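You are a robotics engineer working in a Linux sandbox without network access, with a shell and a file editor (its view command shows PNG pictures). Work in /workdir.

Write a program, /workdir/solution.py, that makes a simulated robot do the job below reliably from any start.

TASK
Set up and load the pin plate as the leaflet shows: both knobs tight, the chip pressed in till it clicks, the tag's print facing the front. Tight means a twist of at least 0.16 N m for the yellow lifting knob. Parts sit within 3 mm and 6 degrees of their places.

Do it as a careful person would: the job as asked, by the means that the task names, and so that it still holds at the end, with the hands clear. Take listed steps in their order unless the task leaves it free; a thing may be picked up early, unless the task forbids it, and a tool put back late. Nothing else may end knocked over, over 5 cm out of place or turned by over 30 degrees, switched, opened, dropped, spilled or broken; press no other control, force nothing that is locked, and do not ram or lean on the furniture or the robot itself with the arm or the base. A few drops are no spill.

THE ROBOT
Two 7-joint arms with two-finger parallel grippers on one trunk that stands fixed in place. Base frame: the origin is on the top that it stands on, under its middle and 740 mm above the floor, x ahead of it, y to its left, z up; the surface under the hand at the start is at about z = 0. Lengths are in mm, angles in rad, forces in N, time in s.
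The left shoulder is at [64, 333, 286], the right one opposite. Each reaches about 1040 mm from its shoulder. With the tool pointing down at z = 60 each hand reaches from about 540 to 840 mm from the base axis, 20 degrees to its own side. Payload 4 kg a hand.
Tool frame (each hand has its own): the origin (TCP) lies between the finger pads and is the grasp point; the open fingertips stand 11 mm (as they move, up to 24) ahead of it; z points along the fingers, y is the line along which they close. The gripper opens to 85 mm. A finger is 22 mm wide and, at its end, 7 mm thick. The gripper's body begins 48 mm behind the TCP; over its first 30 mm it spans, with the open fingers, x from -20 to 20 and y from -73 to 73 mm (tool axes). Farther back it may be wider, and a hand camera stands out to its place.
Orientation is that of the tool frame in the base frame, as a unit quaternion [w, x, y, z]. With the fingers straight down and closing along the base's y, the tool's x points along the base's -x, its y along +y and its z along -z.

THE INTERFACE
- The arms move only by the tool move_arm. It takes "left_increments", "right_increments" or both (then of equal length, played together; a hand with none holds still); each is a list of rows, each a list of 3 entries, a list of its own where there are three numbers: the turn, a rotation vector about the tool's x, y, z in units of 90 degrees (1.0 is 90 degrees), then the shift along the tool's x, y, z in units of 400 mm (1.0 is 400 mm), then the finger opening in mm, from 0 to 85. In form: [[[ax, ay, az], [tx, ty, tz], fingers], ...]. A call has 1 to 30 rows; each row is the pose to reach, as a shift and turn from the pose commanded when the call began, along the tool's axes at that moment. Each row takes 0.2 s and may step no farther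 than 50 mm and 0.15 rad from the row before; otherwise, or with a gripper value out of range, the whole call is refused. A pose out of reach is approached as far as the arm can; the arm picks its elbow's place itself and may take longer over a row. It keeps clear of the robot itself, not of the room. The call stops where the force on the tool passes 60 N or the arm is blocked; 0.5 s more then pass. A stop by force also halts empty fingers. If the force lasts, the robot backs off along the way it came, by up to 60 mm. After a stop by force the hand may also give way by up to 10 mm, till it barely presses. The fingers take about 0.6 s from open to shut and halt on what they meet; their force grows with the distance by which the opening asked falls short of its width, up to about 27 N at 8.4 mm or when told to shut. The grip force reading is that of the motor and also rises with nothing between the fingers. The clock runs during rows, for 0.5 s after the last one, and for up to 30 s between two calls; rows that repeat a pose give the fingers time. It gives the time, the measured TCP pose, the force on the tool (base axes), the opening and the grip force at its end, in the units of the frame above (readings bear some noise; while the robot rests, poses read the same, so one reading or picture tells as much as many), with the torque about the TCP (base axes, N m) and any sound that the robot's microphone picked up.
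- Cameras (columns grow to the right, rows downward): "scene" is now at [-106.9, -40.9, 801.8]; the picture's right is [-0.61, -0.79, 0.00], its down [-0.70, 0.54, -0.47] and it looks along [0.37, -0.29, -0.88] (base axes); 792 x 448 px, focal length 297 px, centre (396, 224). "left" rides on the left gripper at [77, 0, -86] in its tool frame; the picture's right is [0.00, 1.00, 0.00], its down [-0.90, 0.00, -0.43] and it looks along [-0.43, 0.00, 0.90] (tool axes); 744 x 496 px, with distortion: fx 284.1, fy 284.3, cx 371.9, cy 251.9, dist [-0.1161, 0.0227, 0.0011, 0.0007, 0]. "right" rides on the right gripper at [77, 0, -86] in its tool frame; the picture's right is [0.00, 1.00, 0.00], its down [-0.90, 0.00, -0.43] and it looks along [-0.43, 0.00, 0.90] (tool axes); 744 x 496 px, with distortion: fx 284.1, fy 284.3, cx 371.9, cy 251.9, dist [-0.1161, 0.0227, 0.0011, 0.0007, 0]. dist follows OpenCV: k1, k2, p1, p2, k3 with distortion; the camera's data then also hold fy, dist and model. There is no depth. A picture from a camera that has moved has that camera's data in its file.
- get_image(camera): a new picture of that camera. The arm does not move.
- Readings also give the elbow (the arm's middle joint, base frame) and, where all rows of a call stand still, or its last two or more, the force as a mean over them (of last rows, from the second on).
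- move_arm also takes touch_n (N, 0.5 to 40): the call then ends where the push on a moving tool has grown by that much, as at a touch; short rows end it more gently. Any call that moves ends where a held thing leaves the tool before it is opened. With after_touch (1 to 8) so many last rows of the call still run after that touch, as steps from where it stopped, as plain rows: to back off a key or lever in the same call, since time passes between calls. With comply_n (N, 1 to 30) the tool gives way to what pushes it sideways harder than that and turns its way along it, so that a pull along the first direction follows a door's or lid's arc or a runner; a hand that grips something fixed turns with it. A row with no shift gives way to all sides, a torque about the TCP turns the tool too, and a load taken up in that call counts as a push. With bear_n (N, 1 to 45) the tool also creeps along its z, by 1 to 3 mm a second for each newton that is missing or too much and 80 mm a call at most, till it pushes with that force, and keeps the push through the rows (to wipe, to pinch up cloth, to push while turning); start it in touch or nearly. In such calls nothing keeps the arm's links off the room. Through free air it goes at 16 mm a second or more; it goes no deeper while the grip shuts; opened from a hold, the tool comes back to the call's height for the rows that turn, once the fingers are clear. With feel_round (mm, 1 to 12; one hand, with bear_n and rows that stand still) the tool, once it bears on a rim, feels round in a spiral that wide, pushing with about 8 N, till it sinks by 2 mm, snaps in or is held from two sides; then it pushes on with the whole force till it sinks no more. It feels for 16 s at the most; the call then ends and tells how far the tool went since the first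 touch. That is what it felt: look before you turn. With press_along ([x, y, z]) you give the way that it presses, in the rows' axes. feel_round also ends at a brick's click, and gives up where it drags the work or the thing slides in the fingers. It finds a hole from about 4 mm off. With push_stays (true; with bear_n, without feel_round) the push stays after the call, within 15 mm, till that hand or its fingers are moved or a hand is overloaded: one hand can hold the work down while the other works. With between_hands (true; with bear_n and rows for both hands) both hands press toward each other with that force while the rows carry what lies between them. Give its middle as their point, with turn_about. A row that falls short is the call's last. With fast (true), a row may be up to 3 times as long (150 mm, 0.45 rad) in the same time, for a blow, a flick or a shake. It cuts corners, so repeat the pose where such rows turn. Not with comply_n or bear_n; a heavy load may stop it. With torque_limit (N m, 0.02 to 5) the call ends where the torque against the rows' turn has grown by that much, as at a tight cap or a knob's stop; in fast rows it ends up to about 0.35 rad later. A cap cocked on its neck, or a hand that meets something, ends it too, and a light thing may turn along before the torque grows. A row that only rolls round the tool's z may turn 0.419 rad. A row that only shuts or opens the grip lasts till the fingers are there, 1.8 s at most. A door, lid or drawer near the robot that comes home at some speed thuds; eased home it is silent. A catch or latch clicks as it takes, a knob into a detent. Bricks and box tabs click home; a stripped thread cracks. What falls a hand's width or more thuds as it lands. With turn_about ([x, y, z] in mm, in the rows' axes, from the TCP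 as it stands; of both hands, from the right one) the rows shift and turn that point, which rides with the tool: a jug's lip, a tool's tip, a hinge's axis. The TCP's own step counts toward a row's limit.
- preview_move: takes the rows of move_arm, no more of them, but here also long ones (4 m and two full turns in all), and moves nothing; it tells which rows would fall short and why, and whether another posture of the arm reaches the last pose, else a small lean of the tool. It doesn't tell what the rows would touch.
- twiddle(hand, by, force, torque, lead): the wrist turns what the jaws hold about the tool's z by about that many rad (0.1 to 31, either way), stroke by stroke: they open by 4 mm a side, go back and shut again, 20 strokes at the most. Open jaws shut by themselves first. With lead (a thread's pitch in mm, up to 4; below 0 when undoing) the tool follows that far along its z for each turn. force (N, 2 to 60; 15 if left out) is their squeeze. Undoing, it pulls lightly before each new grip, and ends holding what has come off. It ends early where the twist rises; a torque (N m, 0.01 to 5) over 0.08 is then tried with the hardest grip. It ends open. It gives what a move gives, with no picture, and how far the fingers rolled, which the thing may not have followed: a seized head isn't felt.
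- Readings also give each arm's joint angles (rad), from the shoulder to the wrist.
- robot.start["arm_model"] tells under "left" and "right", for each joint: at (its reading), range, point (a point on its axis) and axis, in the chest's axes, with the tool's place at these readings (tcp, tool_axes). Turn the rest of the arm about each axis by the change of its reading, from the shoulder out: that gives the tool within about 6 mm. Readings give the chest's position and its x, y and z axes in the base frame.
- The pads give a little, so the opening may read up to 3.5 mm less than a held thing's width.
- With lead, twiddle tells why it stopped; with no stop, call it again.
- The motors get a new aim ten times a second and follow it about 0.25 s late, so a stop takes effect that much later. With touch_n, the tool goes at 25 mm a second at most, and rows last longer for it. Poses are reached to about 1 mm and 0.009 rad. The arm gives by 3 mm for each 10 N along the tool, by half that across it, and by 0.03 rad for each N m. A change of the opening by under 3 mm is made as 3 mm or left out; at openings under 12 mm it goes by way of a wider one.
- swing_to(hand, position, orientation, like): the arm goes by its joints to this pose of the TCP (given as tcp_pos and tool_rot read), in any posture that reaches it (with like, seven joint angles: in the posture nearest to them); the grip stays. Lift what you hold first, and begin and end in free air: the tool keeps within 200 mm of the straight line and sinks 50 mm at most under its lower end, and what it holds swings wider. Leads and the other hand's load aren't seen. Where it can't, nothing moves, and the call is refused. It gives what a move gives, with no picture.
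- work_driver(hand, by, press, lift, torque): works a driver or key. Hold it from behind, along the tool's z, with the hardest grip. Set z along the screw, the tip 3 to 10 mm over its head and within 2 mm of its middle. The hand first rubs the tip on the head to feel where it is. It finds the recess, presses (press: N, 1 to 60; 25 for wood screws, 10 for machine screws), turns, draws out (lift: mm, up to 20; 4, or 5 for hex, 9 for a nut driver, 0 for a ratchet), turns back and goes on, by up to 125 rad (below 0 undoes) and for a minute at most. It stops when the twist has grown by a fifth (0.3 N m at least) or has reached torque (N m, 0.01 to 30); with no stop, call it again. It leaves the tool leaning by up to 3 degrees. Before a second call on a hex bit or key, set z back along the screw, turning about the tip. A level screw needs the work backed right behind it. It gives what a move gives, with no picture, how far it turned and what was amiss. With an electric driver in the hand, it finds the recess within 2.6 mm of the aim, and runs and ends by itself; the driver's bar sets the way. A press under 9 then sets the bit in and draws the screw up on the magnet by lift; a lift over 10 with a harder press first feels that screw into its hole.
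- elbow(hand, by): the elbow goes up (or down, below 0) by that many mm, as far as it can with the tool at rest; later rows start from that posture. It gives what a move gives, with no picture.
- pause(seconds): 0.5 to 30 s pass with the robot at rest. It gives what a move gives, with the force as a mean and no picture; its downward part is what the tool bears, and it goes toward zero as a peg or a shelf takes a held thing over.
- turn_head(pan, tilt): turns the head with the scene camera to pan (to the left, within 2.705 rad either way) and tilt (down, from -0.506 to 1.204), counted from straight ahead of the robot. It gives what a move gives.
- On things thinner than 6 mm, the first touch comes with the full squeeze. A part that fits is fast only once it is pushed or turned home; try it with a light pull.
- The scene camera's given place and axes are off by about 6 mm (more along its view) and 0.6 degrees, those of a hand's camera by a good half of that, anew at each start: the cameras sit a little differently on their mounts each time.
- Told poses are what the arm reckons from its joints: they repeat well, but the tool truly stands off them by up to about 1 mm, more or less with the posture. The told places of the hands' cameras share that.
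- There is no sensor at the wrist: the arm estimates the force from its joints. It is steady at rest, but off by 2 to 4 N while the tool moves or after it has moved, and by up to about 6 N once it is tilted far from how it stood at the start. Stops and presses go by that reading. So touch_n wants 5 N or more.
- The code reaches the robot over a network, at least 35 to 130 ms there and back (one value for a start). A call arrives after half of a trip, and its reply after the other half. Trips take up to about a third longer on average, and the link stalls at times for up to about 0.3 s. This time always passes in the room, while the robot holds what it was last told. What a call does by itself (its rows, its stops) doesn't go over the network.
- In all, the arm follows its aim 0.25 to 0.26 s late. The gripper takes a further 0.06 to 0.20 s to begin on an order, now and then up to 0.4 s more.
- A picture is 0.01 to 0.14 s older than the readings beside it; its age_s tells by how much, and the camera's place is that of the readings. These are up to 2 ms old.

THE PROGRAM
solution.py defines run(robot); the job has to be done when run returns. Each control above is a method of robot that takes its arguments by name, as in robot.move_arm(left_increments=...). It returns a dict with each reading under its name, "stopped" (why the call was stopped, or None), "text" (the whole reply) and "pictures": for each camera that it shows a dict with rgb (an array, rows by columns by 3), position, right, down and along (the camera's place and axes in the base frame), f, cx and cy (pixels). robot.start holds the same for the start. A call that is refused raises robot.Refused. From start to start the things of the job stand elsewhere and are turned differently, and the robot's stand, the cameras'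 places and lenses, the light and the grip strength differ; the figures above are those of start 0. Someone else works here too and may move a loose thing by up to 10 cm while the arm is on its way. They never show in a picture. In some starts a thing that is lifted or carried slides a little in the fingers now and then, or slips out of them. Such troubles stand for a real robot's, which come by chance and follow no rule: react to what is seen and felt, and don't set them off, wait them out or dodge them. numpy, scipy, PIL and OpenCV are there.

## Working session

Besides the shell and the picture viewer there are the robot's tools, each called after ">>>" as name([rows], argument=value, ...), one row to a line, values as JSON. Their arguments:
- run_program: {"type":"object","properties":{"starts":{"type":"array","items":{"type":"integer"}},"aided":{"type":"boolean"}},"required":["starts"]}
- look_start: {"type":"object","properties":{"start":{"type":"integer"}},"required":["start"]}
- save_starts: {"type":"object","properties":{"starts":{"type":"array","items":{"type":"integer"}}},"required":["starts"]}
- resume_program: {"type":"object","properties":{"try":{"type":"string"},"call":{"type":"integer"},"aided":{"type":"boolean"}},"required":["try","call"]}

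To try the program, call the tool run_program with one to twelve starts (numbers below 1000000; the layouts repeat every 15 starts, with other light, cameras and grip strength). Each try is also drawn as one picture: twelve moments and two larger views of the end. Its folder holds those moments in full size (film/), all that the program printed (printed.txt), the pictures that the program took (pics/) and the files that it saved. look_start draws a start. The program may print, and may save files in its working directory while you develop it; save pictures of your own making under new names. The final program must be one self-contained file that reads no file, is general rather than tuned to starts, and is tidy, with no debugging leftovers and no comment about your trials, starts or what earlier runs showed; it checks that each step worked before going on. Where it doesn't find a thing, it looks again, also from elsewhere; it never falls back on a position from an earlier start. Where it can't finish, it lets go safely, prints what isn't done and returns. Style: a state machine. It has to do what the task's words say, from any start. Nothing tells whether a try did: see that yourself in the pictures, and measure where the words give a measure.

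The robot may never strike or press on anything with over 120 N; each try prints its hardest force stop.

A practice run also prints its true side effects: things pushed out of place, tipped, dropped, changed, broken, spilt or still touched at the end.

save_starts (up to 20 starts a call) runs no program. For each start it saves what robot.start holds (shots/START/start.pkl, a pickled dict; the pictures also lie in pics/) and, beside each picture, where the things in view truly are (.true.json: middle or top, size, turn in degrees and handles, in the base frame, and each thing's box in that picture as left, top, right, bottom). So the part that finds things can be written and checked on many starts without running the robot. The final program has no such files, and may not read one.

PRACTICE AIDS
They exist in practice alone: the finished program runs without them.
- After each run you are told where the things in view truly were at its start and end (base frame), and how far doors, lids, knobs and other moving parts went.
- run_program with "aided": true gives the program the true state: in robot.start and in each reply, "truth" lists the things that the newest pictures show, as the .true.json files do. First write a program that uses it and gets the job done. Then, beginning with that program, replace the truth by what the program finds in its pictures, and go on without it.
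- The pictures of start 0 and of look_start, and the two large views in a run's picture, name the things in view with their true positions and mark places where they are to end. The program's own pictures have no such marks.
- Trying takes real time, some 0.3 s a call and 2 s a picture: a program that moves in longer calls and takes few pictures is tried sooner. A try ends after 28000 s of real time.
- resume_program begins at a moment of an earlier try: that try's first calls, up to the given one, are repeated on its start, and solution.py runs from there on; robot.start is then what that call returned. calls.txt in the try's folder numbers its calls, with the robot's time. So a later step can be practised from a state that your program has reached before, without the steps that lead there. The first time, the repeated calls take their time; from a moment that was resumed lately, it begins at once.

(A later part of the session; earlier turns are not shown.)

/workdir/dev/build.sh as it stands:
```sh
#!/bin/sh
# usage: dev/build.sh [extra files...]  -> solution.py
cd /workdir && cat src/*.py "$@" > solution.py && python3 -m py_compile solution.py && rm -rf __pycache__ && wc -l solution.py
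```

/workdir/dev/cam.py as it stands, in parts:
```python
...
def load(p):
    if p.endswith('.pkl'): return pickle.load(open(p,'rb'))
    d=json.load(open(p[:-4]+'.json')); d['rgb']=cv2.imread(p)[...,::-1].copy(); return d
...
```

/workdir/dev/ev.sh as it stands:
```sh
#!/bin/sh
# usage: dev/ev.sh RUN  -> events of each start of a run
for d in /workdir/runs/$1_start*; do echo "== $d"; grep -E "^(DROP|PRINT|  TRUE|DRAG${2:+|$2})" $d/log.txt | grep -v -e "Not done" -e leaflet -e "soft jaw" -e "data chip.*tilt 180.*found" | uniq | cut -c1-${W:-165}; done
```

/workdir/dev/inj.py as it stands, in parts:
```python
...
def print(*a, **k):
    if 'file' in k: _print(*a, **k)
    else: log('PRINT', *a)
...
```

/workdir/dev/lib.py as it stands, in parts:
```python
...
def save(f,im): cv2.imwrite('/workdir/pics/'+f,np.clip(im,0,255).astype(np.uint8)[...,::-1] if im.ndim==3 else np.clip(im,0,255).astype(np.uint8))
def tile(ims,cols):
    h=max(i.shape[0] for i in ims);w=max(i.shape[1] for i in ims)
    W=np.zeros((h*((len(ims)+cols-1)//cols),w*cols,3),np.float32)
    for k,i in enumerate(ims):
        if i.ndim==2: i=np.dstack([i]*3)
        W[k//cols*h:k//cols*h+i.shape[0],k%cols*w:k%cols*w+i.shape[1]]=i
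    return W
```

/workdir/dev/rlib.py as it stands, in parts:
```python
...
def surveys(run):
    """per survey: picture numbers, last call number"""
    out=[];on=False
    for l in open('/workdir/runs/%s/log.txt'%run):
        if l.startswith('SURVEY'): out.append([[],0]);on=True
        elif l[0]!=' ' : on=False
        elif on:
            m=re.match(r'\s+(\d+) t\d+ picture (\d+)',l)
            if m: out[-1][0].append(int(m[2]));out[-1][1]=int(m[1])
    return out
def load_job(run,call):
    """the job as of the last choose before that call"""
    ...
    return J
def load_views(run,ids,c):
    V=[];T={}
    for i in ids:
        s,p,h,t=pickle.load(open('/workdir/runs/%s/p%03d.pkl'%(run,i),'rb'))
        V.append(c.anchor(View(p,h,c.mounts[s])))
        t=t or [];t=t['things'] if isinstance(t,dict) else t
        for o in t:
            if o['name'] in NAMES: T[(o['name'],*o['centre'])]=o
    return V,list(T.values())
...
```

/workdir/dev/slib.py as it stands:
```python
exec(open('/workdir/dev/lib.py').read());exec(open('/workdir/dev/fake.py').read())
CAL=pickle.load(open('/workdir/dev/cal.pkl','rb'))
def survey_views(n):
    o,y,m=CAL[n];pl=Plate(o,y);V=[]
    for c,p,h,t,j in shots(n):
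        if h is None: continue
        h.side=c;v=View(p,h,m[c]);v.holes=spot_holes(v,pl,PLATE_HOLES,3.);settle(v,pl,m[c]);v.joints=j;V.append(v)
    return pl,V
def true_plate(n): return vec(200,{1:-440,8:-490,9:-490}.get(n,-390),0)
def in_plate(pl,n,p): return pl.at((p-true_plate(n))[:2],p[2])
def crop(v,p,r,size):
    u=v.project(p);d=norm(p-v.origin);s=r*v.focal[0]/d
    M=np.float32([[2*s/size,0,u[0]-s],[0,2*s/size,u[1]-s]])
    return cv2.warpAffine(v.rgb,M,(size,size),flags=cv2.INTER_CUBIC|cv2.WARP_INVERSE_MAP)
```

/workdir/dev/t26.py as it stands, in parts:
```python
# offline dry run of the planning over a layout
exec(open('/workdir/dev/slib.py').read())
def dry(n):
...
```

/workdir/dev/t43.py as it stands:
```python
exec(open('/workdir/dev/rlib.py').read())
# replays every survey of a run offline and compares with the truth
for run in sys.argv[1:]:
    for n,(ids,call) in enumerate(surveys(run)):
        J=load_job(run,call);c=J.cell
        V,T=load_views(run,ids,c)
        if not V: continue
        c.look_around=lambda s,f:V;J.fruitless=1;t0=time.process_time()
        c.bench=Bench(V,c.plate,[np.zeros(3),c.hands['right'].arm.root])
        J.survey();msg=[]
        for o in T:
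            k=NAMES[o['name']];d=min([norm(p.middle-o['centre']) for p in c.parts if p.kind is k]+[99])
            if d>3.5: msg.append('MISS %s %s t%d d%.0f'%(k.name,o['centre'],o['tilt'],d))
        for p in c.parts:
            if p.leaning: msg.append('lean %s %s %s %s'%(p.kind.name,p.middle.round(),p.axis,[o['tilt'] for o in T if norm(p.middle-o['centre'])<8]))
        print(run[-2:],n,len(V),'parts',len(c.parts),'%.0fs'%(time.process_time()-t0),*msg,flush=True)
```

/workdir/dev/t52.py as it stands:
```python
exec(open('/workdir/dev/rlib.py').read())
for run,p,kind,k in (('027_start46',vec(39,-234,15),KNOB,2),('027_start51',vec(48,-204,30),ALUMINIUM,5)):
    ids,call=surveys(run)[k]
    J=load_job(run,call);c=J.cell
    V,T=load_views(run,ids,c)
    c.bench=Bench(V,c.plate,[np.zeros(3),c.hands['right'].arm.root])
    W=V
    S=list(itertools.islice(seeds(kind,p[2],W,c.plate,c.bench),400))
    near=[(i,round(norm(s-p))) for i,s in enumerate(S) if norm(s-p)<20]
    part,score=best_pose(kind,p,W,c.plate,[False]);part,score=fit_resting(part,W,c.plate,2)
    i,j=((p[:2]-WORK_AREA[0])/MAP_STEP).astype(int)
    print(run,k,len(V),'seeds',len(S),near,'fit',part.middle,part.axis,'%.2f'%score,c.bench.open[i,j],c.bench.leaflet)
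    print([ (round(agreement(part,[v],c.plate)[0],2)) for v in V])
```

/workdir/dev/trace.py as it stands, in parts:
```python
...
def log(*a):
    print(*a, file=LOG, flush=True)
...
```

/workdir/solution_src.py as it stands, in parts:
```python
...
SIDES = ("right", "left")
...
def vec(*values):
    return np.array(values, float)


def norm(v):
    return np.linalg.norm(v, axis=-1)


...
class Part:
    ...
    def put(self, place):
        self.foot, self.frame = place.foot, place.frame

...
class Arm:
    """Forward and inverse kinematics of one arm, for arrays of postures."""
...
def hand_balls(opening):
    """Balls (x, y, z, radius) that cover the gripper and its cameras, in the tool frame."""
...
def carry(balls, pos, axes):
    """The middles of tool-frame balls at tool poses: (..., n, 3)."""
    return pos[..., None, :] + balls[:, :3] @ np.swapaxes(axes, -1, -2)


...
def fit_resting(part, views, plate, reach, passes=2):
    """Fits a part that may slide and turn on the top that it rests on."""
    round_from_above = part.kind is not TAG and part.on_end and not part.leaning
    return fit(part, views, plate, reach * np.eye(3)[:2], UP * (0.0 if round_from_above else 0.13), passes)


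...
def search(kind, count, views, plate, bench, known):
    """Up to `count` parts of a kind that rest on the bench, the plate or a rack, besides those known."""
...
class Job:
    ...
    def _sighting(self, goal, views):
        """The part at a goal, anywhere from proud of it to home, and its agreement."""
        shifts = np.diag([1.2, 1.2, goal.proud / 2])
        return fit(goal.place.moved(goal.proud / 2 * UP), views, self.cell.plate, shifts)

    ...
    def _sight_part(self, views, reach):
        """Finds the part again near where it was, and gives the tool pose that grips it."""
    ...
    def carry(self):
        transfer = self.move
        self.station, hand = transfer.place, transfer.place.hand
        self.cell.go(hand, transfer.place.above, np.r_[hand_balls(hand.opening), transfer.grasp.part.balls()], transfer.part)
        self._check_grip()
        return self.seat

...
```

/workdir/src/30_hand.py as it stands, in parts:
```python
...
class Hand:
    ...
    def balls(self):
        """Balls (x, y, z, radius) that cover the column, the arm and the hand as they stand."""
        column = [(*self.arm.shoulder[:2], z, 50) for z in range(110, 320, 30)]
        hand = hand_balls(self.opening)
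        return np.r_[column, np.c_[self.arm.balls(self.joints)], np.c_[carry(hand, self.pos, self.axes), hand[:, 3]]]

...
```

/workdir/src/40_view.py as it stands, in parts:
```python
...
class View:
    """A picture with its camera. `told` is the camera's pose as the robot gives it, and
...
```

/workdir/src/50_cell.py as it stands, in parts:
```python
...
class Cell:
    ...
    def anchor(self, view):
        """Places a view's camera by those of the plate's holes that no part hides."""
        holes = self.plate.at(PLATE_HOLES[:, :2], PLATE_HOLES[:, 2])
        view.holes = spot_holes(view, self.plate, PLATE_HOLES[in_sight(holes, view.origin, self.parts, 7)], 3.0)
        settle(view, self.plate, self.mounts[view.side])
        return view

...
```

```bash
cd /workdir && cat dev/lib.py dev/fake.py | head -60; grep -m3 "swing" runs/027_start46/log.txt; cat dev/verify.py dev/t48.py
```

```text
import glob,pickle,sys,time,types
exec(compile(''.join(open(f).read() for f in sorted(glob.glob('/workdir/src/*.py'))),'/workdir/solution_src.py','exec'))
open('/workdir/solution_src.py','w').write(''.join(open(f).read() for f in sorted(glob.glob('/workdir/src/*.py'))))
np.set_printoptions(precision=2,suppress=True,linewidth=200)
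def shots(n):
    return pickle.load(open(glob.glob('/workdir/runs/00[78]_start%d/shots.pkl'%(n+15))[0],'rb'))
def save(f,im): cv2.imwrite('/workdir/pics/'+f,np.clip(im,0,255).astype(np.uint8)[...,::-1] if im.ndim==3 else np.clip(im,0,255).astype(np.uint8))
def tile(ims,cols):
    h=max(i.shape[0] for i in ims);w=max(i.shape[1] for i in ims)
    W=np.zeros((h*((len(ims)+cols-1)//cols),w*cols,3),np.float32)
    for k,i in enumerate(ims):
        if i.ndim==2: i=np.dstack([i]*3)
        W[k//cols*h:k//cols*h+i.shape[0],k%cols*w:k%cols*w+i.shape[1]]=i
    return W
T=pickle.load(open('/workdir/dev/truth.pkl','rb'))
KN={'nest pin':PIN,'green order tag':TAG,'blue data chip':CHIP,'yellow lifting knob':KNOB,'brass billet':BRASS,'aluminium billet':ALUMINIUM}
def true_parts(L):
    P=[]
    for o in L:
        k=KN.get(o['name'])
        if not k: continue
        c=np.array(o['centre'])
        if o['tilt'] in(0,180): P.append(Part(k,c-UP*k.length/2))
        else:
            ry=np.round((c[1]+130)/520)*520-130 if abs(c[1]+686)>3 else -750
            f=about(2,np.sign(c[1]-ry)*np.pi/2)@about(1,np.pi/2);P.append(Part(k,c-f[:,2]*21,f))
    return P
def lean_of(ax): return np.degrees(np.arcsin(ax[2,0])),np.degrees(np.arctan2(ax[0,1],-ax[1,1]))
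def show(t):
    if t is None: return 'NONE'
    return '%s %s%s->%s%s %s c%.1f open%.0f pick(l%.0f h%.0f) place(l%.0f h%.0f) foot%s'%(t.part.kind.name,t.part.middle[:2].round(),'' if t.part.upright else 'L' if abs(t.part.axis[2])<.5 else 'U',t.goal.place.middle[:2].round(),'' if t.goal.step else ' RELAY'+('' if t.goal.place.upright else ' lying'),t.pick.hand.side,t.cost,t.opening,*lean_of(t.pick.axes),*lean_of(t.place.axes),t.grasp.part.foot)
    1 t3 swing l   pos [446.7 185.5 535.5] F [1.  1.5 2.7] T [-0.23  0.15 -0.02] op 85.3 gf 0.1 q [1.27 0.1  0.78 1.12 0.26 1.68 2.53]  
    2 t5 swing l   pos [405.9 413.2 333.3] F [-0.4  0.4  1.9] T [-0.22 -0.02  0.15] op 85.3 gf 0.1 q [ 1.81 -0.6   1.4   1.68  0.59  1.58  2.52]  
    4 t8 swing r   pos [ 148.2 -647.5  307.9] F [ 0.6 -1.2 -1.3] T [ 0.21  0.12 -0.09] op 85.3 gf 0.0 q [-1.17  0.07  0.05  1.78  0.09  1.3  -1.77]  
# per start: close crops of the last survey (tag front, chip, knobs, whole plate), and logged twist/click
exec(open('/workdir/dev/rlib.py').read())
rows=[]
for d in sorted(glob.glob('/workdir/runs/%s_start*'%sys.argv[1])):
    run=d.split('/')[-1];ids,call=surveys(run)[-1]
    J=load_job(run,call+1);c=J.cell;V,_=load_views(run,ids,c)
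    G={}
    for g in J.goals: G.setdefault(g.place.kind,[]).append(g.place)
    def best(p,want,others):
        ok=[v for v in V if v.sample(p.middle[None,None])[1].all() and in_sight(p.head-4*UP+p.frame[:,0]*2,v.origin,others,2)] or V
        return max(ok,key=lambda v:unit(v.origin-p.middle)@unit(want)/norm(v.origin-p.middle))
    allp=[g.place for g in J.goals];ims=[]
    for p,want,r in [(G[TAG][0],vec(1,0,0.3),40),(G[CHIP][0],vec(0,0,1),32),(G[KNOB][0],vec(0,1,0.6),32),(G[KNOB][1],vec(0,1,.6),32)]:
        ims.append(crop(best(p,want,[o for o in allp if o is not p]),p.middle,r,150))
    mid=c.plate.at((0,0),40);ims.append(crop(min(V,key=lambda v:norm((v.origin-mid)[:2]-(90,0))),mid,190,150))
    im=np.hstack(ims).astype(np.uint8).copy();cv2.putText(im,run[9:],(2,16),0,0.6,(255,0,0),2);rows.append(im)
    L=open(d+'/log.txt').read()
    tw=[]
    for blk in L.split('\nTIGHTEN\n')[1:]:
        blk=re.split(r'\n[A-Z]',blk)[0];T=[float(m.split()[2]) for m in re.findall(r' T \[([^\]]*)\]',blk)];tw.append('%.2f'%max(T[-8:]))
    zs=[round(fit(p.moved(3*UP),V,c.plate,np.diag([1.2,1.2,4.]))[0].middle[2]-p.middle[2],1) for p in G[KNOB]+G[CHIP]]
    t=read_tag(G[TAG][0],V)
    print(run,'twist',tw,'snaps',len(re.findall('snap',L)),'over home (knob,knob,chip)',*zs,'print contrast %.2f'%lettering(G[TAG][0],V),'stops',re.findall(r'hardest[^|]*',L)[-1:])
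save('v.png',tile(rows,2))
exec(open('/workdir/dev/rlib.py').read())
run=sys.argv[1];ims=[]
for i in sys.argv[2:]:
    s,p,h,t=pickle.load(open('/workdir/runs/%s/p%03d.pkl'%(run,int(i)),'rb'));ims.append(np.asarray(p['rgb'],np.float32))
save('a.png',tile(ims,2))
```

```bash
cd /workdir && export OPENBLAS_NUM_THREADS=1 && cat >> dev/lib.py <<'EOF'
_ST=pickle.load(open('/workdir/shots/0/start.pkl','rb'));ARMS={s:Arm(_ST,s) for s in SIDES}
def mkview(p,h,side,mount,Q={}):
    hb=hand_balls(h.opening);B=[np.c_[carry(hb,h.pos,h.axes),hb[:,3]]]
    for s,a in ARMS.items():
        B.append([(*a.shoulder[:2],z,50) for z in range(110,320,30)])
        if s in Q: B.append(np.c_[a.balls(np.array(Q[s]))])
    return View(p,side,mount,np.concatenate(B))
EOF
python3 - <<'EOF'
p='/workdir/dev/rlib.py';s=open(p).read()
s=s.replace("def load_views(run,ids,c):\n    V=[];T={}\n","""def joints_at(run):
    Q={};out={}
    for l in open('/workdir/runs/%s/log.txt'%run):
        m=re.match(r'\\s+\\d+ t\\d+ \\w+ ([lr]) .* q \\[([^\\]]*)\\]',l)
        if m: Q[{'l':'left','r':'right'}[m[1]]]=[float(x) for x in m[2].split()]
        m=re.match(r'\\s+(\\d+) t\\d+ picture (\\d+)',l)
        if m: out[int(m[2])]=dict(Q)
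    return out
def load_views(run,ids,c):
    V=[];T={};JQ=joints_at(run)
""")
s=s.replace("View(p,h,c.mounts[s])","mkview(p,h,s,c.mounts[s],JQ[i])")
open(p,'w').write(s)
p='/workdir/dev/slib.py';s=open(p).read()
s=s.replace("View(p,h,m[c])","mkview(p,h,c,m[c],{c:j})")
open(p,'w').write(s)
EOF
cat > dev/t54.py <<'EOF'
exec(open('/workdir/dev/rlib.py').read())
run=sys.argv[1];ids,call=surveys(run)[int(sys.argv[2])]
J=load_job(run,call);t0=time.time();V,T=load_views(run,ids,J.cell);print(time.time()-t0,len(V))
ims=[]
for v in V:
    im=v.rgb.copy();im[v.free==0]=im[v.free==0]*0.6+vec(100,0,0);ims.append(cv2.resize(im,(400,266),interpolation=cv2.INTER_AREA))
save('a.png',tile(ims,4))
EOF
python3 dev/t54.py 027_start46 2; python3 dev/t52.py
```

```text
0.4356560707092285 13
027_start46 2 13 seeds 13 [(0, 1), (2, 13), (3, 11), (8, 13), (9, 12), (10, 12), (12, 13)] fit [  40.54 -233.38   14.61] [0. 0. 1.] 0.49 True (array([ -33.77, -493.24,   -0.39]), np.float64(-0.05235987755982989), np.float64(216.99999999999997))
[np.float64(0.0), np.float64(0.0), np.float64(0.43), np.float64(0.47), np.float64(0.14), np.float64(0.0), np.float64(-0.01), np.float64(0.0), np.float64(0.0), np.float64(0.02), np.float64(0.0), np.float64(0.5), np.float64(0.49)]
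027_start51 5 9 seeds 400 [(1, 4), (4, 8), (5, 11), (6, 12), (39, 18), (73, 18), (165, 16), (167, 14), (282, 16)] fit [  48.47 -205.67   29.66] [0. 0. 1.] 0.47 True (array([ -21.75, -343.24,   -0.34]), np.float64(0.05235987755982989), np.float64(216.0))
[np.float64(0.0), np.float64(0.0), np.float64(0.36), np.float64(0.38), np.float64(0.14), np.float64(0.15), np.float64(0.49), np.float64(0.54), np.float64(0.34)]
```

View /workdir/pics/a.png

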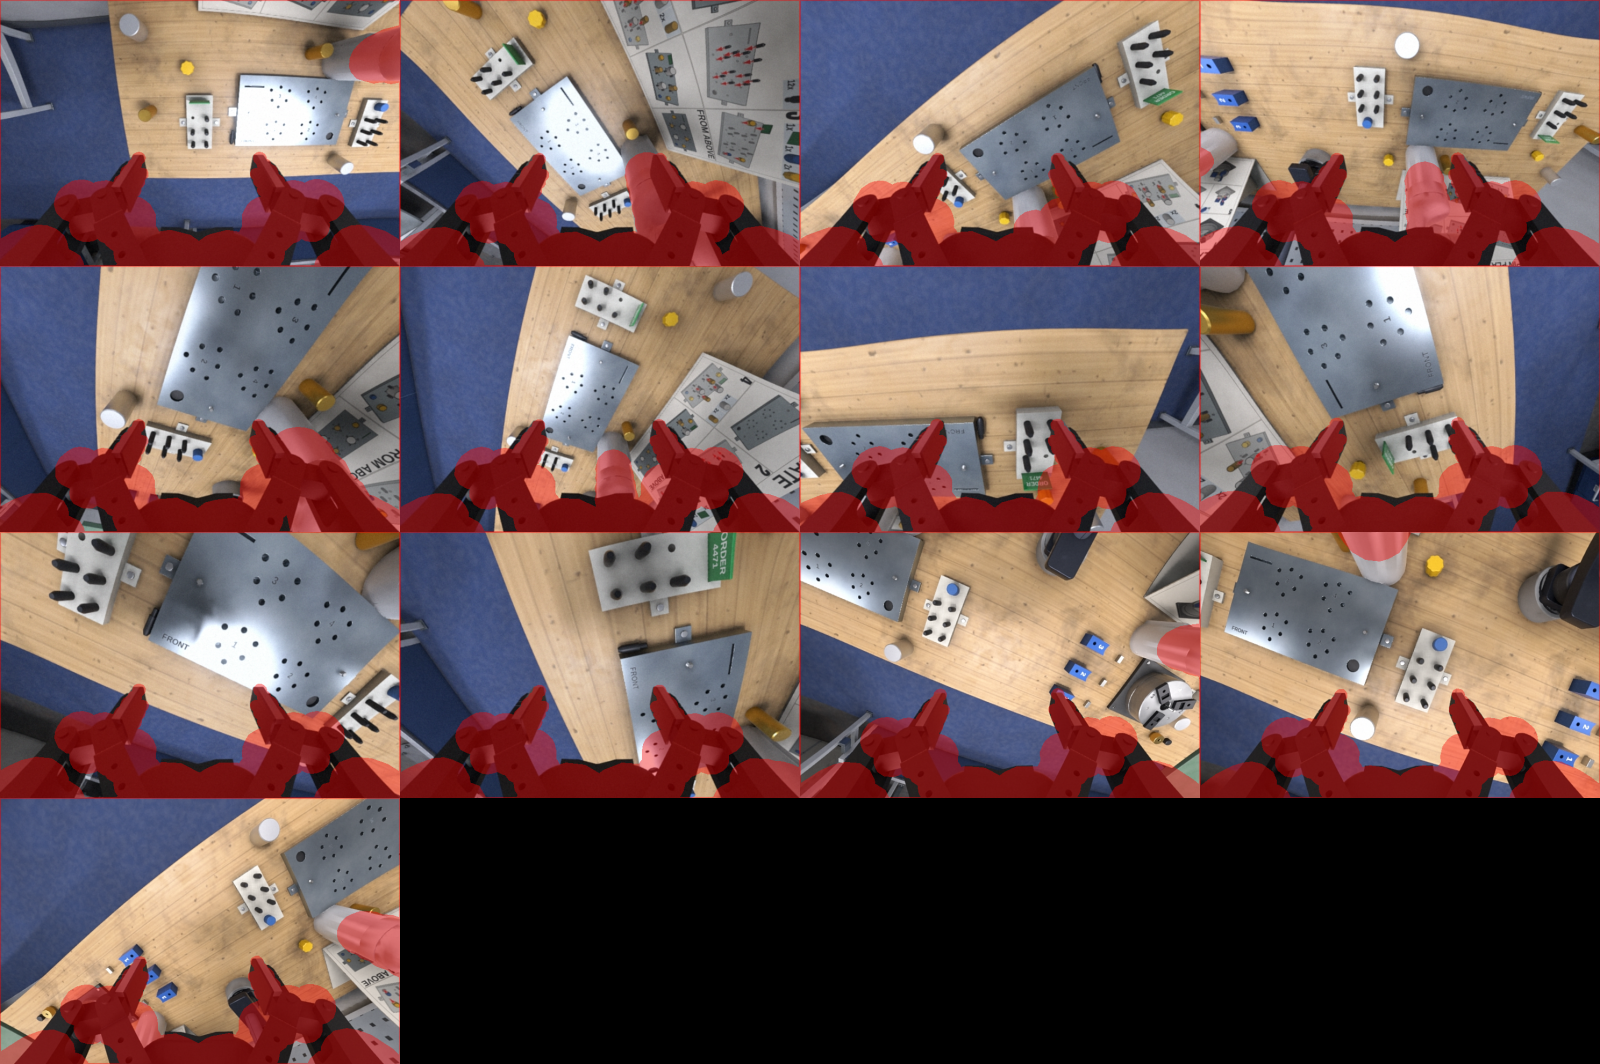

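```bash
cd /workdir && export OPENBLAS_NUM_THREADS=1 && ls runs | sed 's/_start.*//' | uniq -c | tr '\n' ' '; grep -A14 -m1 "^FETCH" runs/026_start70/log.txt | cut -c1-170; grep -A8 -m1 "^RELEASE" runs/026_start70/log.txt | cut -c1-170
cat > dev/t55.py <<'EOF'
# replays the close looks of FETCH and RELEASE and compares with the log
exec(open('/workdir/dev/rlib.py').read())
for run in sys.argv[1:]:
    L=open('/workdir/runs/%s/log.txt'%run).read();JQ=joints_at(run);D=[];R=[]
    def view(i,c):
        s,p,h,t=pickle.load(open('/workdir/runs/%s/p%03d.pkl'%(run,i),'rb'));return mkview(p,h,s,c.mounts[s],JQ[i])
    J=None
    for blk in re.split(r'\n(?=[A-Z])',L):
        pics=re.findall(r'(\d+) t\d+ picture (\d+)',blk)
        if blk.startswith('FETCH') and len(pics)==2:
            S=re.findall(r'sighted \[([^\]]*)\] moved \[([^\]]*)\] score ([-\d.]+)',blk)
            if len(S)<2: continue
            J=load_job(run,int(pics[0][0]));c=J.cell
            f=lambda s:vec(*map(float,s.split()))
            was=f(S[0][0])-f(S[0][1]);part=min(c.parts,key=lambda p:norm(p.middle-was))
            J.move=types.SimpleNamespace(part=part,pick=types.SimpleNamespace(axes=np.eye(3)),grasp=types.SimpleNamespace(poses=lambda p:(np.zeros((1,3)),np.eye(3)[None])))
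            V=[view(int(i),c) for _,i in pics]
            try: J._sight_part(V[:1],7);J._sight_part(V,3)
            except Setback as e: print(run,pics,e,S[1][2])
            D.append((norm(part.middle-f(S[1][0])),fit_resting(part,V[-1:],c.plate,1)[1],float(S[1][2])))
        if blk.startswith('RELEASE') and pics and J:
            m=re.search(r'sighting ([a-z ]+) \[([^\]]*)\] score ([-\d.]+)',blk)
            if not m: continue
            g=min(J.goals,key=lambda g:norm(g.place.middle-vec(*map(float,m[2].split()))));part.put(g.entry)
            R.append((J._sighting(g,[c.anchor(view(int(pics[0][1]),c))])[1],float(m[3])))
    D=np.array(D);R=np.array(R)
    print(run,'fetch: shift max %.2f'%D[:,0].max(),'min score new/old',D[:,1:].min(0),'worst change %.2f'%(D[:,1]-D[:,2]).min(),'| release min new/old',R.min(0),'worst change %.2f'%(R[:,0]-R[:,1]).min(),flush=True)
EOF
(python3 dev/t55.py 026_start7{0,1,2,3,4,5} > /tmp/a.txt 2>&1 & python3 dev/t55.py 026_start7{6,7,8,9} 026_start8{0,1} 027_start4{5,8,9} > /tmp/b.txt 2>&1; wait); cat /tmp/a.txt /tmp/b.txt
```

```text
      1 002       1 003       1 004       1 005       1 006       8 007       7 008       1 009       1 010       3 011       1 012       1 013       1 014       1 015       3 016       3 017       1 018       1 019      12 020       1 021       6 022       4 023       1 024       1 025      12 026       6 027 FETCH pin [ 285.2 -631.9   25.3]->[ 131.  -337.7   29.3] right c5.0 open24 pick(l56 h-150) place(l56 h180) foot[-24.  -0.  37.]
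    25 t60 swing l   pos [406.1 413.  334.5] F [ 1.  -1.4  2.3] T [ 0.32 -0.09 -0.01] op 85.2 gf 0.0 q [ 1.76 -0.43  1.56  1.68  0.43  1.48  2.72]  
    26 t61 move_ r 2  pos [ 133.  -694.3  334.2] F [ 1.2 -0.4 -0.1] T [-0.05  0.31  0.05] op 24.4 gf 0.1 q   
    27 t68 swing r   pos [ 299.9 -623.2  124.2] F [0.2 1.9 0.1] T [-0.41 -0.33  0.35] op 24.4 gf 0.1 q [ 0.08  0.96  0.69  1.72  0.28  1.17 -2.27]  
    28 t68 picture 9 right truth []
  sighted [ 285.9  -631.21   25.3 ] moved [0.66 0.68 0.  ] score 0.50 []
    29 t69 move_ r 2  pos [ 300.9 -622.3   74.1] F [0.3 2.  0.6] T [-0.33 -0.47  0.33] op 24.4 gf 0.1 q   
    30 t69 picture 10 right truth []
  sighted [ 285.98 -630.96   25.3 ] moved [0.08 0.25 0.  ] score 0.52 []
    31 t70 move_ r 1  pos [ 301.1 -622.    74.4] F [0.2 1.9 0.3] T [-0.35 -0.39  0.33] op 24.4 gf 0.0 q   
    32 t72 move_ r 8 {'touch_n': 10} pos [ 301.2 -622.1   44.9] F [1.2 1.3 1.8] T [-0.13 -0.46  0.19] op 24.4 gf 0.0 q [ 0.06  1.13  0.65  1.7   0.21  1.06 -2.33]  
    33 t73 move_ r 2  pos [ 301.2 -622.1   44.9] F [1.3 0.8 2. ] T [-0.17 -0.47  0.18] op 12.0 gf 38.5 q   
LIFT
    34 t75 move_ r 3  pos [ 301.  -621.9   60.8] F [ 1.9  1.4 -0.2] T [-0.23 -0.17  0.2 ] op 12.0 gf 38.6 q   
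    35 t76 move_ r 3  pos [ 300.8 -621.5  124. ] F [0.8 1.  0.7] T [-0.26 -0.3   0.24] op 12.0 gf 38.9 q   
RELEASE
    41 t86 move_ r 2  pos [ 149.  -337.8   48.7] F [ 1.5  2.  -0.8] T [-0.31  0.15  0.5 ] op 23.6 gf 0.0 q   
    42 t87 move_ r 3  pos [ 148.5 -337.3   68.4] F [1.7 1.8 0.9] T [-0.3  -0.22  0.55] op 23.6 gf 0.0 q   
    43 t88 move_ r 2  pos [ 148.2 -338.5  124.5] F [1.  1.6 0.4] T [-0.1  -0.13  0.29] op 23.6 gf 0.0 q   
    44 t88 picture 12 right truth []
  sighting pin [ 130.96 -337.67   29.3 ] score 0.29 [-0.5   1.26  0.  ] []
CHOOSE
FETCH pin [ 285.2 -667.9   25.3]->[ 165.  -318.1   29.3] right c2.4 open24 pick(l56 h-150) place(l56 h180) foot[-24.  -0.  32.]
    45 t99 move_ r 2  pos [ 148.3 -338.5  124. ] F [1.1 1.6 0.5] T [-0.13 -0.14  0.29] op 23.6 gf 0.2 q   
026_start70 [('590', '93'), ('592', '94')] the brass billet is not where it was 0.04
026_start70 fetch: shift max 0.01 min score new/old [0.04 0.04] worst change -0.00 | release min new/old [0.25 0.25] worst change -0.00
026_start71 [('693', '128'), ('695', '129')] the brass billet is not where it was 0.04
026_start71 fetch: shift max 0.01 min score new/old [0.04 0.04] worst change -0.00 | release min new/old [0.26 0.26] worst change -0.00
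026_start72 [('745', '128'), ('747', '129')] the aluminium billet is not where it was 0.03
026_start72 fetch: shift max 0.01 min score new/old [0.03 0.03] worst change -0.00 | release min new/old [0.26 0.26] worst change -0.00
026_start73 fetch: shift max 0.01 min score new/old [0.41 0.41] worst change -0.00 | release min new/old [0.22 0.22] worst change -0.01
026_start74 fetch: shift max 0.01 min score new/old [0.41 0.41] worst change -0.00 | release min new/old [0.27 0.27] worst change -0.00
026_start75 [('734', '114'), ('736', '115')] the brass billet is not where it was 0.09
026_start75 fetch: shift max 0.01 min score new/old [0.09 0.09] worst change -0.00 | release min new/old [0.24 0.24] worst change -0.00
026_start76 fetch: shift max 0.01 min score new/old [0.46 0.46] worst change -0.00 | release min new/old [0.27 0.27] worst change -0.00
026_start77 fetch: shift max 0.01 min score new/old [0.37 0.37] worst change -0.00 | release min new/old [0.34 0.34] worst change -0.00
026_start78 [('468', '79'), ('470', '80')] the knob is not where it was 0.03
026_start78 fetch: shift max 0.01 min score new/old [0.03 0.03] worst change -0.00 | release min new/old [0.25 0.25] worst change -0.00
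026_start79 [('631', '101'), ('633', '102')] the aluminium billet is not where it was 0.03
026_start79 fetch: shift max 0.01 min score new/old [0.03 0.03] worst change -0.00 | release min new/old [0.28 0.28] worst change -0.00
026_start80 [('664', '114'), ('666', '115')] the aluminium billet is not where it was 0.03
026_start80 fetch: shift max 0.01 min score new/old [0.03 0.03] worst change -0.00 | release min new/old [0.2 0.2] worst change -0.00
026_start81 fetch: shift max 0.01 min score new/old [0.46 0.46] worst change -0.00 | release min new/old [0.33 0.33] worst change -0.00
Traceback (most recent call last):
  File "/workdir/dev/t55.py", line 15, in <module>
    was=f(S[0][0])-f(S[0][1]);part=min(c.parts,key=lambda p:norm(p.middle-was))
                                   ~~~^^^^^^^^^^^^^^^^^^^^^^^^^^^^^^^^^^^^^^^^^
ValueError: min() iterable argument is empty
```

```bash
cd /workdir && export OPENBLAS_NUM_THREADS=1 && A=$(ls runs | grep -E "^02[0236]_" | awk 'NR%2==0'); B=$(ls runs | grep -E "^02[0236]_" | awk 'NR%2==1'); sed -i "s/print(run\[-2:\]/print(run/" dev/t43.py; (python3 dev/t43.py $A > /tmp/a.txt 2>&1 & python3 dev/t43.py $B > /tmp/b.txt 2>&1; wait); cat /tmp/a.txt /tmp/b.txt | wc -l; cat /tmp/a.txt /tmp/b.txt | grep -v -E "parts 20 [0-9]+s$" | cut -c1-220
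```

```text
Still running in the background as job /tmp/bash_jobs.1000/1d15c5c72cc7 (pid 8050).
```

```bash
cat /tmp/a.txt /tmp/b.txt | wc -l; cat /tmp/a.txt /tmp/b.txt | grep -v -E "parts 20 [0-9]+s$" | cut -c1-220; tail -n1 /tmp/a.txt /tmp/b.txt
```

```text
197
020_start48 3 9 parts 19 43s MISS pin [551.0, 422.0, -734.0] t90 d99
020_start48 4 9 parts 19 44s MISS pin [551.0, 422.0, -734.0] t90 d99
020_start48 5 9 parts 19 62s MISS pin [551.0, 422.0, -734.0] t90 d99
020_start48 6 9 parts 19 55s MISS pin [551.0, 422.0, -734.0] t90 d99
020_start48 7 9 parts 19 54s MISS pin [551.0, 422.0, -734.0] t90 d99
020_start48 8 9 parts 19 48s MISS pin [551.0, 422.0, -734.0] t90 d99
020_start48 9 9 parts 19 46s MISS pin [551.0, 422.0, -734.0] t90 d99
020_start48 10 9 parts 19 48s MISS pin [551.0, 422.0, -734.0] t90 d99
020_start50 1 9 parts 20 4s lean tag [ 132. -508.   36.] [-0.01  0.28  0.96] []
020_start50 2 9 parts 20 3s lean tag [ 132. -508.   36.] [0.   0.26 0.97] [15]
022_start63 6 13 parts 20 6s lean tag [ 131. -514.   36.] [ 0.   -0.27  0.96] [16]
022_start63 7 9 parts 20 3s lean tag [ 131. -514.   36.] [ 0.01 -0.28  0.96] []
022_start63 8 17 parts 20 5s lean tag [ 130. -514.   36.] [ 0.01 -0.28  0.96] [16]
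022_start63 9 13 parts 20 4s lean tag [ 130. -515.   36.] [ 0.   -0.27  0.96] [16]
022_start63 10 13 parts 20 4s lean tag [ 131. -515.   36.] [ 0.01 -0.26  0.96] [16]
022_start63 11 13 parts 20 15s lean tag [ 129. -516.   36.] [ 0.09 -0.25  0.96] [16]
022_start63 12 13 parts 20 14s lean tag [ 131. -515.   37.] [ 0.   -0.27  0.96] [16]
022_start63 13 13 parts 20 14s lean tag [ 131. -515.   36.] [ 0.   -0.28  0.96] [16]
022_start63 14 13 parts 20 13s lean tag [ 131. -516.   36.] [ 0.02 -0.27  0.96] [16]
022_start63 15 13 parts 20 4s lean tag [ 130. -515.   36.] [ 0.01 -0.27  0.96] [16]
022_start63 16 9 parts 20 2s lean tag [ 130. -515.   36.] [ 0.03 -0.26  0.97] []
022_start68 1 13 parts 20 11s MISS knob [7.0, -745.0, 15.0] t0 d4
022_start68 9 9 parts 20 20s lean knob [ 108. -706.   74.] [0.07 0.13 0.99] [0]
022_start68 12 9 parts 19 18s
022_start68 13 9 parts 20 19s lean knob [ 108. -705.   74.] [0.1  0.11 0.99] [0]
023_start66 2 13 parts 20 9s MISS tag [71.0, -530.0, 2.0] t90 d7
022_start60 4 13 parts 20 10s MISS knob [50.0, -654.0, 15.0] t0 d4
022_start64 4 13 parts 20 6s lean tag [ 170. -654.   32.] [ 0.02 -0.25  0.97] [15]
022_start64 5 17 parts 20 7s lean tag [ 132. -508.   37.] [-0.01 -0.31  0.95] [18]
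022_start64 6 9 parts 20 3s lean tag [ 132. -508.   37.] [-0.   -0.31  0.95] [18]
022_start64 7 9 parts 20 3s lean tag [ 131. -508.   37.] [ 0.01 -0.31  0.95] [18]
022_start64 8 13 parts 20 4s lean tag [ 132. -508.   37.] [ 0.01 -0.32  0.95] [18]
022_start64 9 13 parts 20 4s MISS tag [132.0, -509.0, 38.0] t18 d4 lean tag [ 128. -509.   36.] [ 0.16 -0.31  0.94] [18]
022_start64 10 13 parts 20 14s lean tag [ 132. -508.   37.] [-0.   -0.31  0.95] [18]
022_start64 11 13 parts 20 3s lean tag [ 132. -508.   37.] [-0.   -0.32  0.95] [18]
022_start64 12 13 parts 20 4s lean tag [ 132. -508.   37.] [ 0.   -0.31  0.95] [18]
022_start64 13 13 parts 20 3s lean tag [ 132. -508.   37.] [ 0.   -0.31  0.95] [18]
022_start64 14 9 parts 20 2s lean tag [ 132. -508.   37.] [ 0.01 -0.31  0.95] [18]
==> /tmp/a.txt <==
026_start71 3 9 parts 20 4s

==> /tmp/b.txt <==
026_start80 5 9 parts 20 2s
```

```bash
cd /workdir && cat dev/y1.py; sleep 120; cat /tmp/a.txt /tmp/b.txt | grep "^026" | grep -v -E "parts 20 [0-9]+s$" | cut -c1-220; cat /tmp/bash_jobs.1000/1d15c5c72cc7/rc; W=200 dev/ev.sh 023 | head -60
```

```text
TIMES, MODES, FIRST, COUNT_FIRST = 2, ['swing'], (TAG,), 1
RATES[TAG] = 1.0
MOST_SETBACKS = 8
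== /workdir/runs/023_start65
  TRUE nest pin [294.0, -715.0, 6.0] tilt 90 yaw 1.0 found 1.5 [ 0.02 -1.    0.  ]
PRINT fetch: the pin is not where it was
  TRUE nest pin [365.0, -754.0, 6.0] tilt 90 yaw 2.0 found 1.5 [ 0.03 -1.    0.  ]
DROP 1 ('tag', 'swing') at [ 144.9 -579.9  128.2]
PRINT carry: the jaws do not hold the tag as they should
DROP 2 ('tag', 'swing') at [ 110.2 -461.1  125.8]
PRINT carry: the jaws do not hold the tag as they should
== /workdir/runs/023_start66
DROP 1 ('tag', 'swing') at [ 142.6 -548.   126.6]
PRINT carry: the jaws do not hold the tag as they should
DROP 2 ('tag', 'swing') at [ 126.5 -494.9  125.9]
PRINT carry: the jaws do not hold the tag as they should
  TRUE aluminium billet [48.0, -204.0, 30.0] tilt 0 yaw 142.0 MISSED 98.1 [0. 0. 1.]
  TRUE green order tag [71.0, -530.0, 2.0] tilt 90 yaw 82.0 found 0.7 [-0.99  0.16  0.  ]
== /workdir/runs/023_start67
  TRUE nest pin [297.0, -197.0, 6.0] tilt 90 yaw 177.0 found 1.6 [-0.04 -1.    0.  ]
DROP 1 ('tag', 'swing') at [ 130.8 -501.6  126.9]
PRINT carry: the jaws do not hold the tag as they should
DROP 2 ('tag', 'swing') at [ 139.5 -459.2  133. ]
PRINT carry: the jaws do not hold the tag as they should
  TRUE aluminium billet [83.0, -237.0, 30.0] tilt 0 yaw 19.0 MISSED 131.4 [0. 0. 1.]
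  TRUE green order tag [162.0, -490.0, 22.0] tilt 90 yaw 89.0 found 1.3 [-1.    0.02  0.  ]
PRINT fetch: the fingers met something at the tag
  TRUE green order tag [340.0, -346.0, 2.0] tilt 90 yaw 0.0 found 1.0 [0.01 1.   0.  ]
PRINT fetch: the tag is not where it was
  TRUE green order tag [340.0, -346.0, 2.0] tilt 90 yaw 0.0 found 0.9 [0.01 1.   0.  ]
PRINT fetch: the fingers met something at the tag
  TRUE green order tag [340.0, -346.0, 2.0] tilt 90 yaw 0.0 found 1.0 [0.01 1.   0.  ]
PRINT fetch: the tag is not where it was
  TRUE green order tag [340.0, -346.0, 2.0] tilt 90 yaw 0.0 found 1.1 [0.01 1.   0.  ]
PRINT fetch: the fingers met something at the tag
  TRUE green order tag [340.0, -346.0, 2.0] tilt 90 yaw 0.0 found 1.0 [0.01 1.   0.  ]
PRINT fetch: the tag is not where it was
== /workdir/runs/023_start69
  TRUE nest pin [272.0, -686.0, 6.0] tilt 90 yaw 5.0 found 2.1 [-0.08  1.    0.  ]
DROP 1 ('tag', 'swing') at [ 132.1 -614.3  125.1]
PRINT carry: the jaws do not hold the tag as they should
  TRUE green order tag [150.0, -605.0, 22.0] tilt 90 yaw -112.0 found 2.1 [ 0.93 -0.37  0.  ]
DROP 2 ('tag', 'swing') at [ 144.9 -660.6  126.5]
PRINT carry: the jaws do not hold the tag as they should
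PRINT survey: the right arm did not arrive: stopped (right hand): the arm was blocked (upper arm on something outside); the commanded pose is now the measured one
PRINT recover: the right arm fell short: stopped in row 2 (right hand): the arm was blocked (upper arm on something outside); the commanded pose is now the measured one
  TRUE green order tag [152.0, -688.0, 24.0] tilt 180 yaw -90.0 found 1.3 [ 0.  0. -1.]
PRINT choose: no tag is in sight and in reach
  TRUE green order tag [152.0, -688.0, 24.0] tilt 180 yaw -90.0 found 1.6 [ 0.  0. -1.]
PRINT choose: no tag is in sight and in reach
  TRUE green order tag [152.0, -688.0, 24.0] tilt 180 yaw -90.0 found 1.6 [ 0.  0. -1.]
PRINT choose: no tag is in sight and in reachcat: /tmp/bash_jobs.1000/1d15c5c72cc7/rc: No such file or directory
```

```bash
cd /workdir && dev/build.sh dev/trace.py dev/inj.py dev/y1.py
```

```text
2236 solution.py
```

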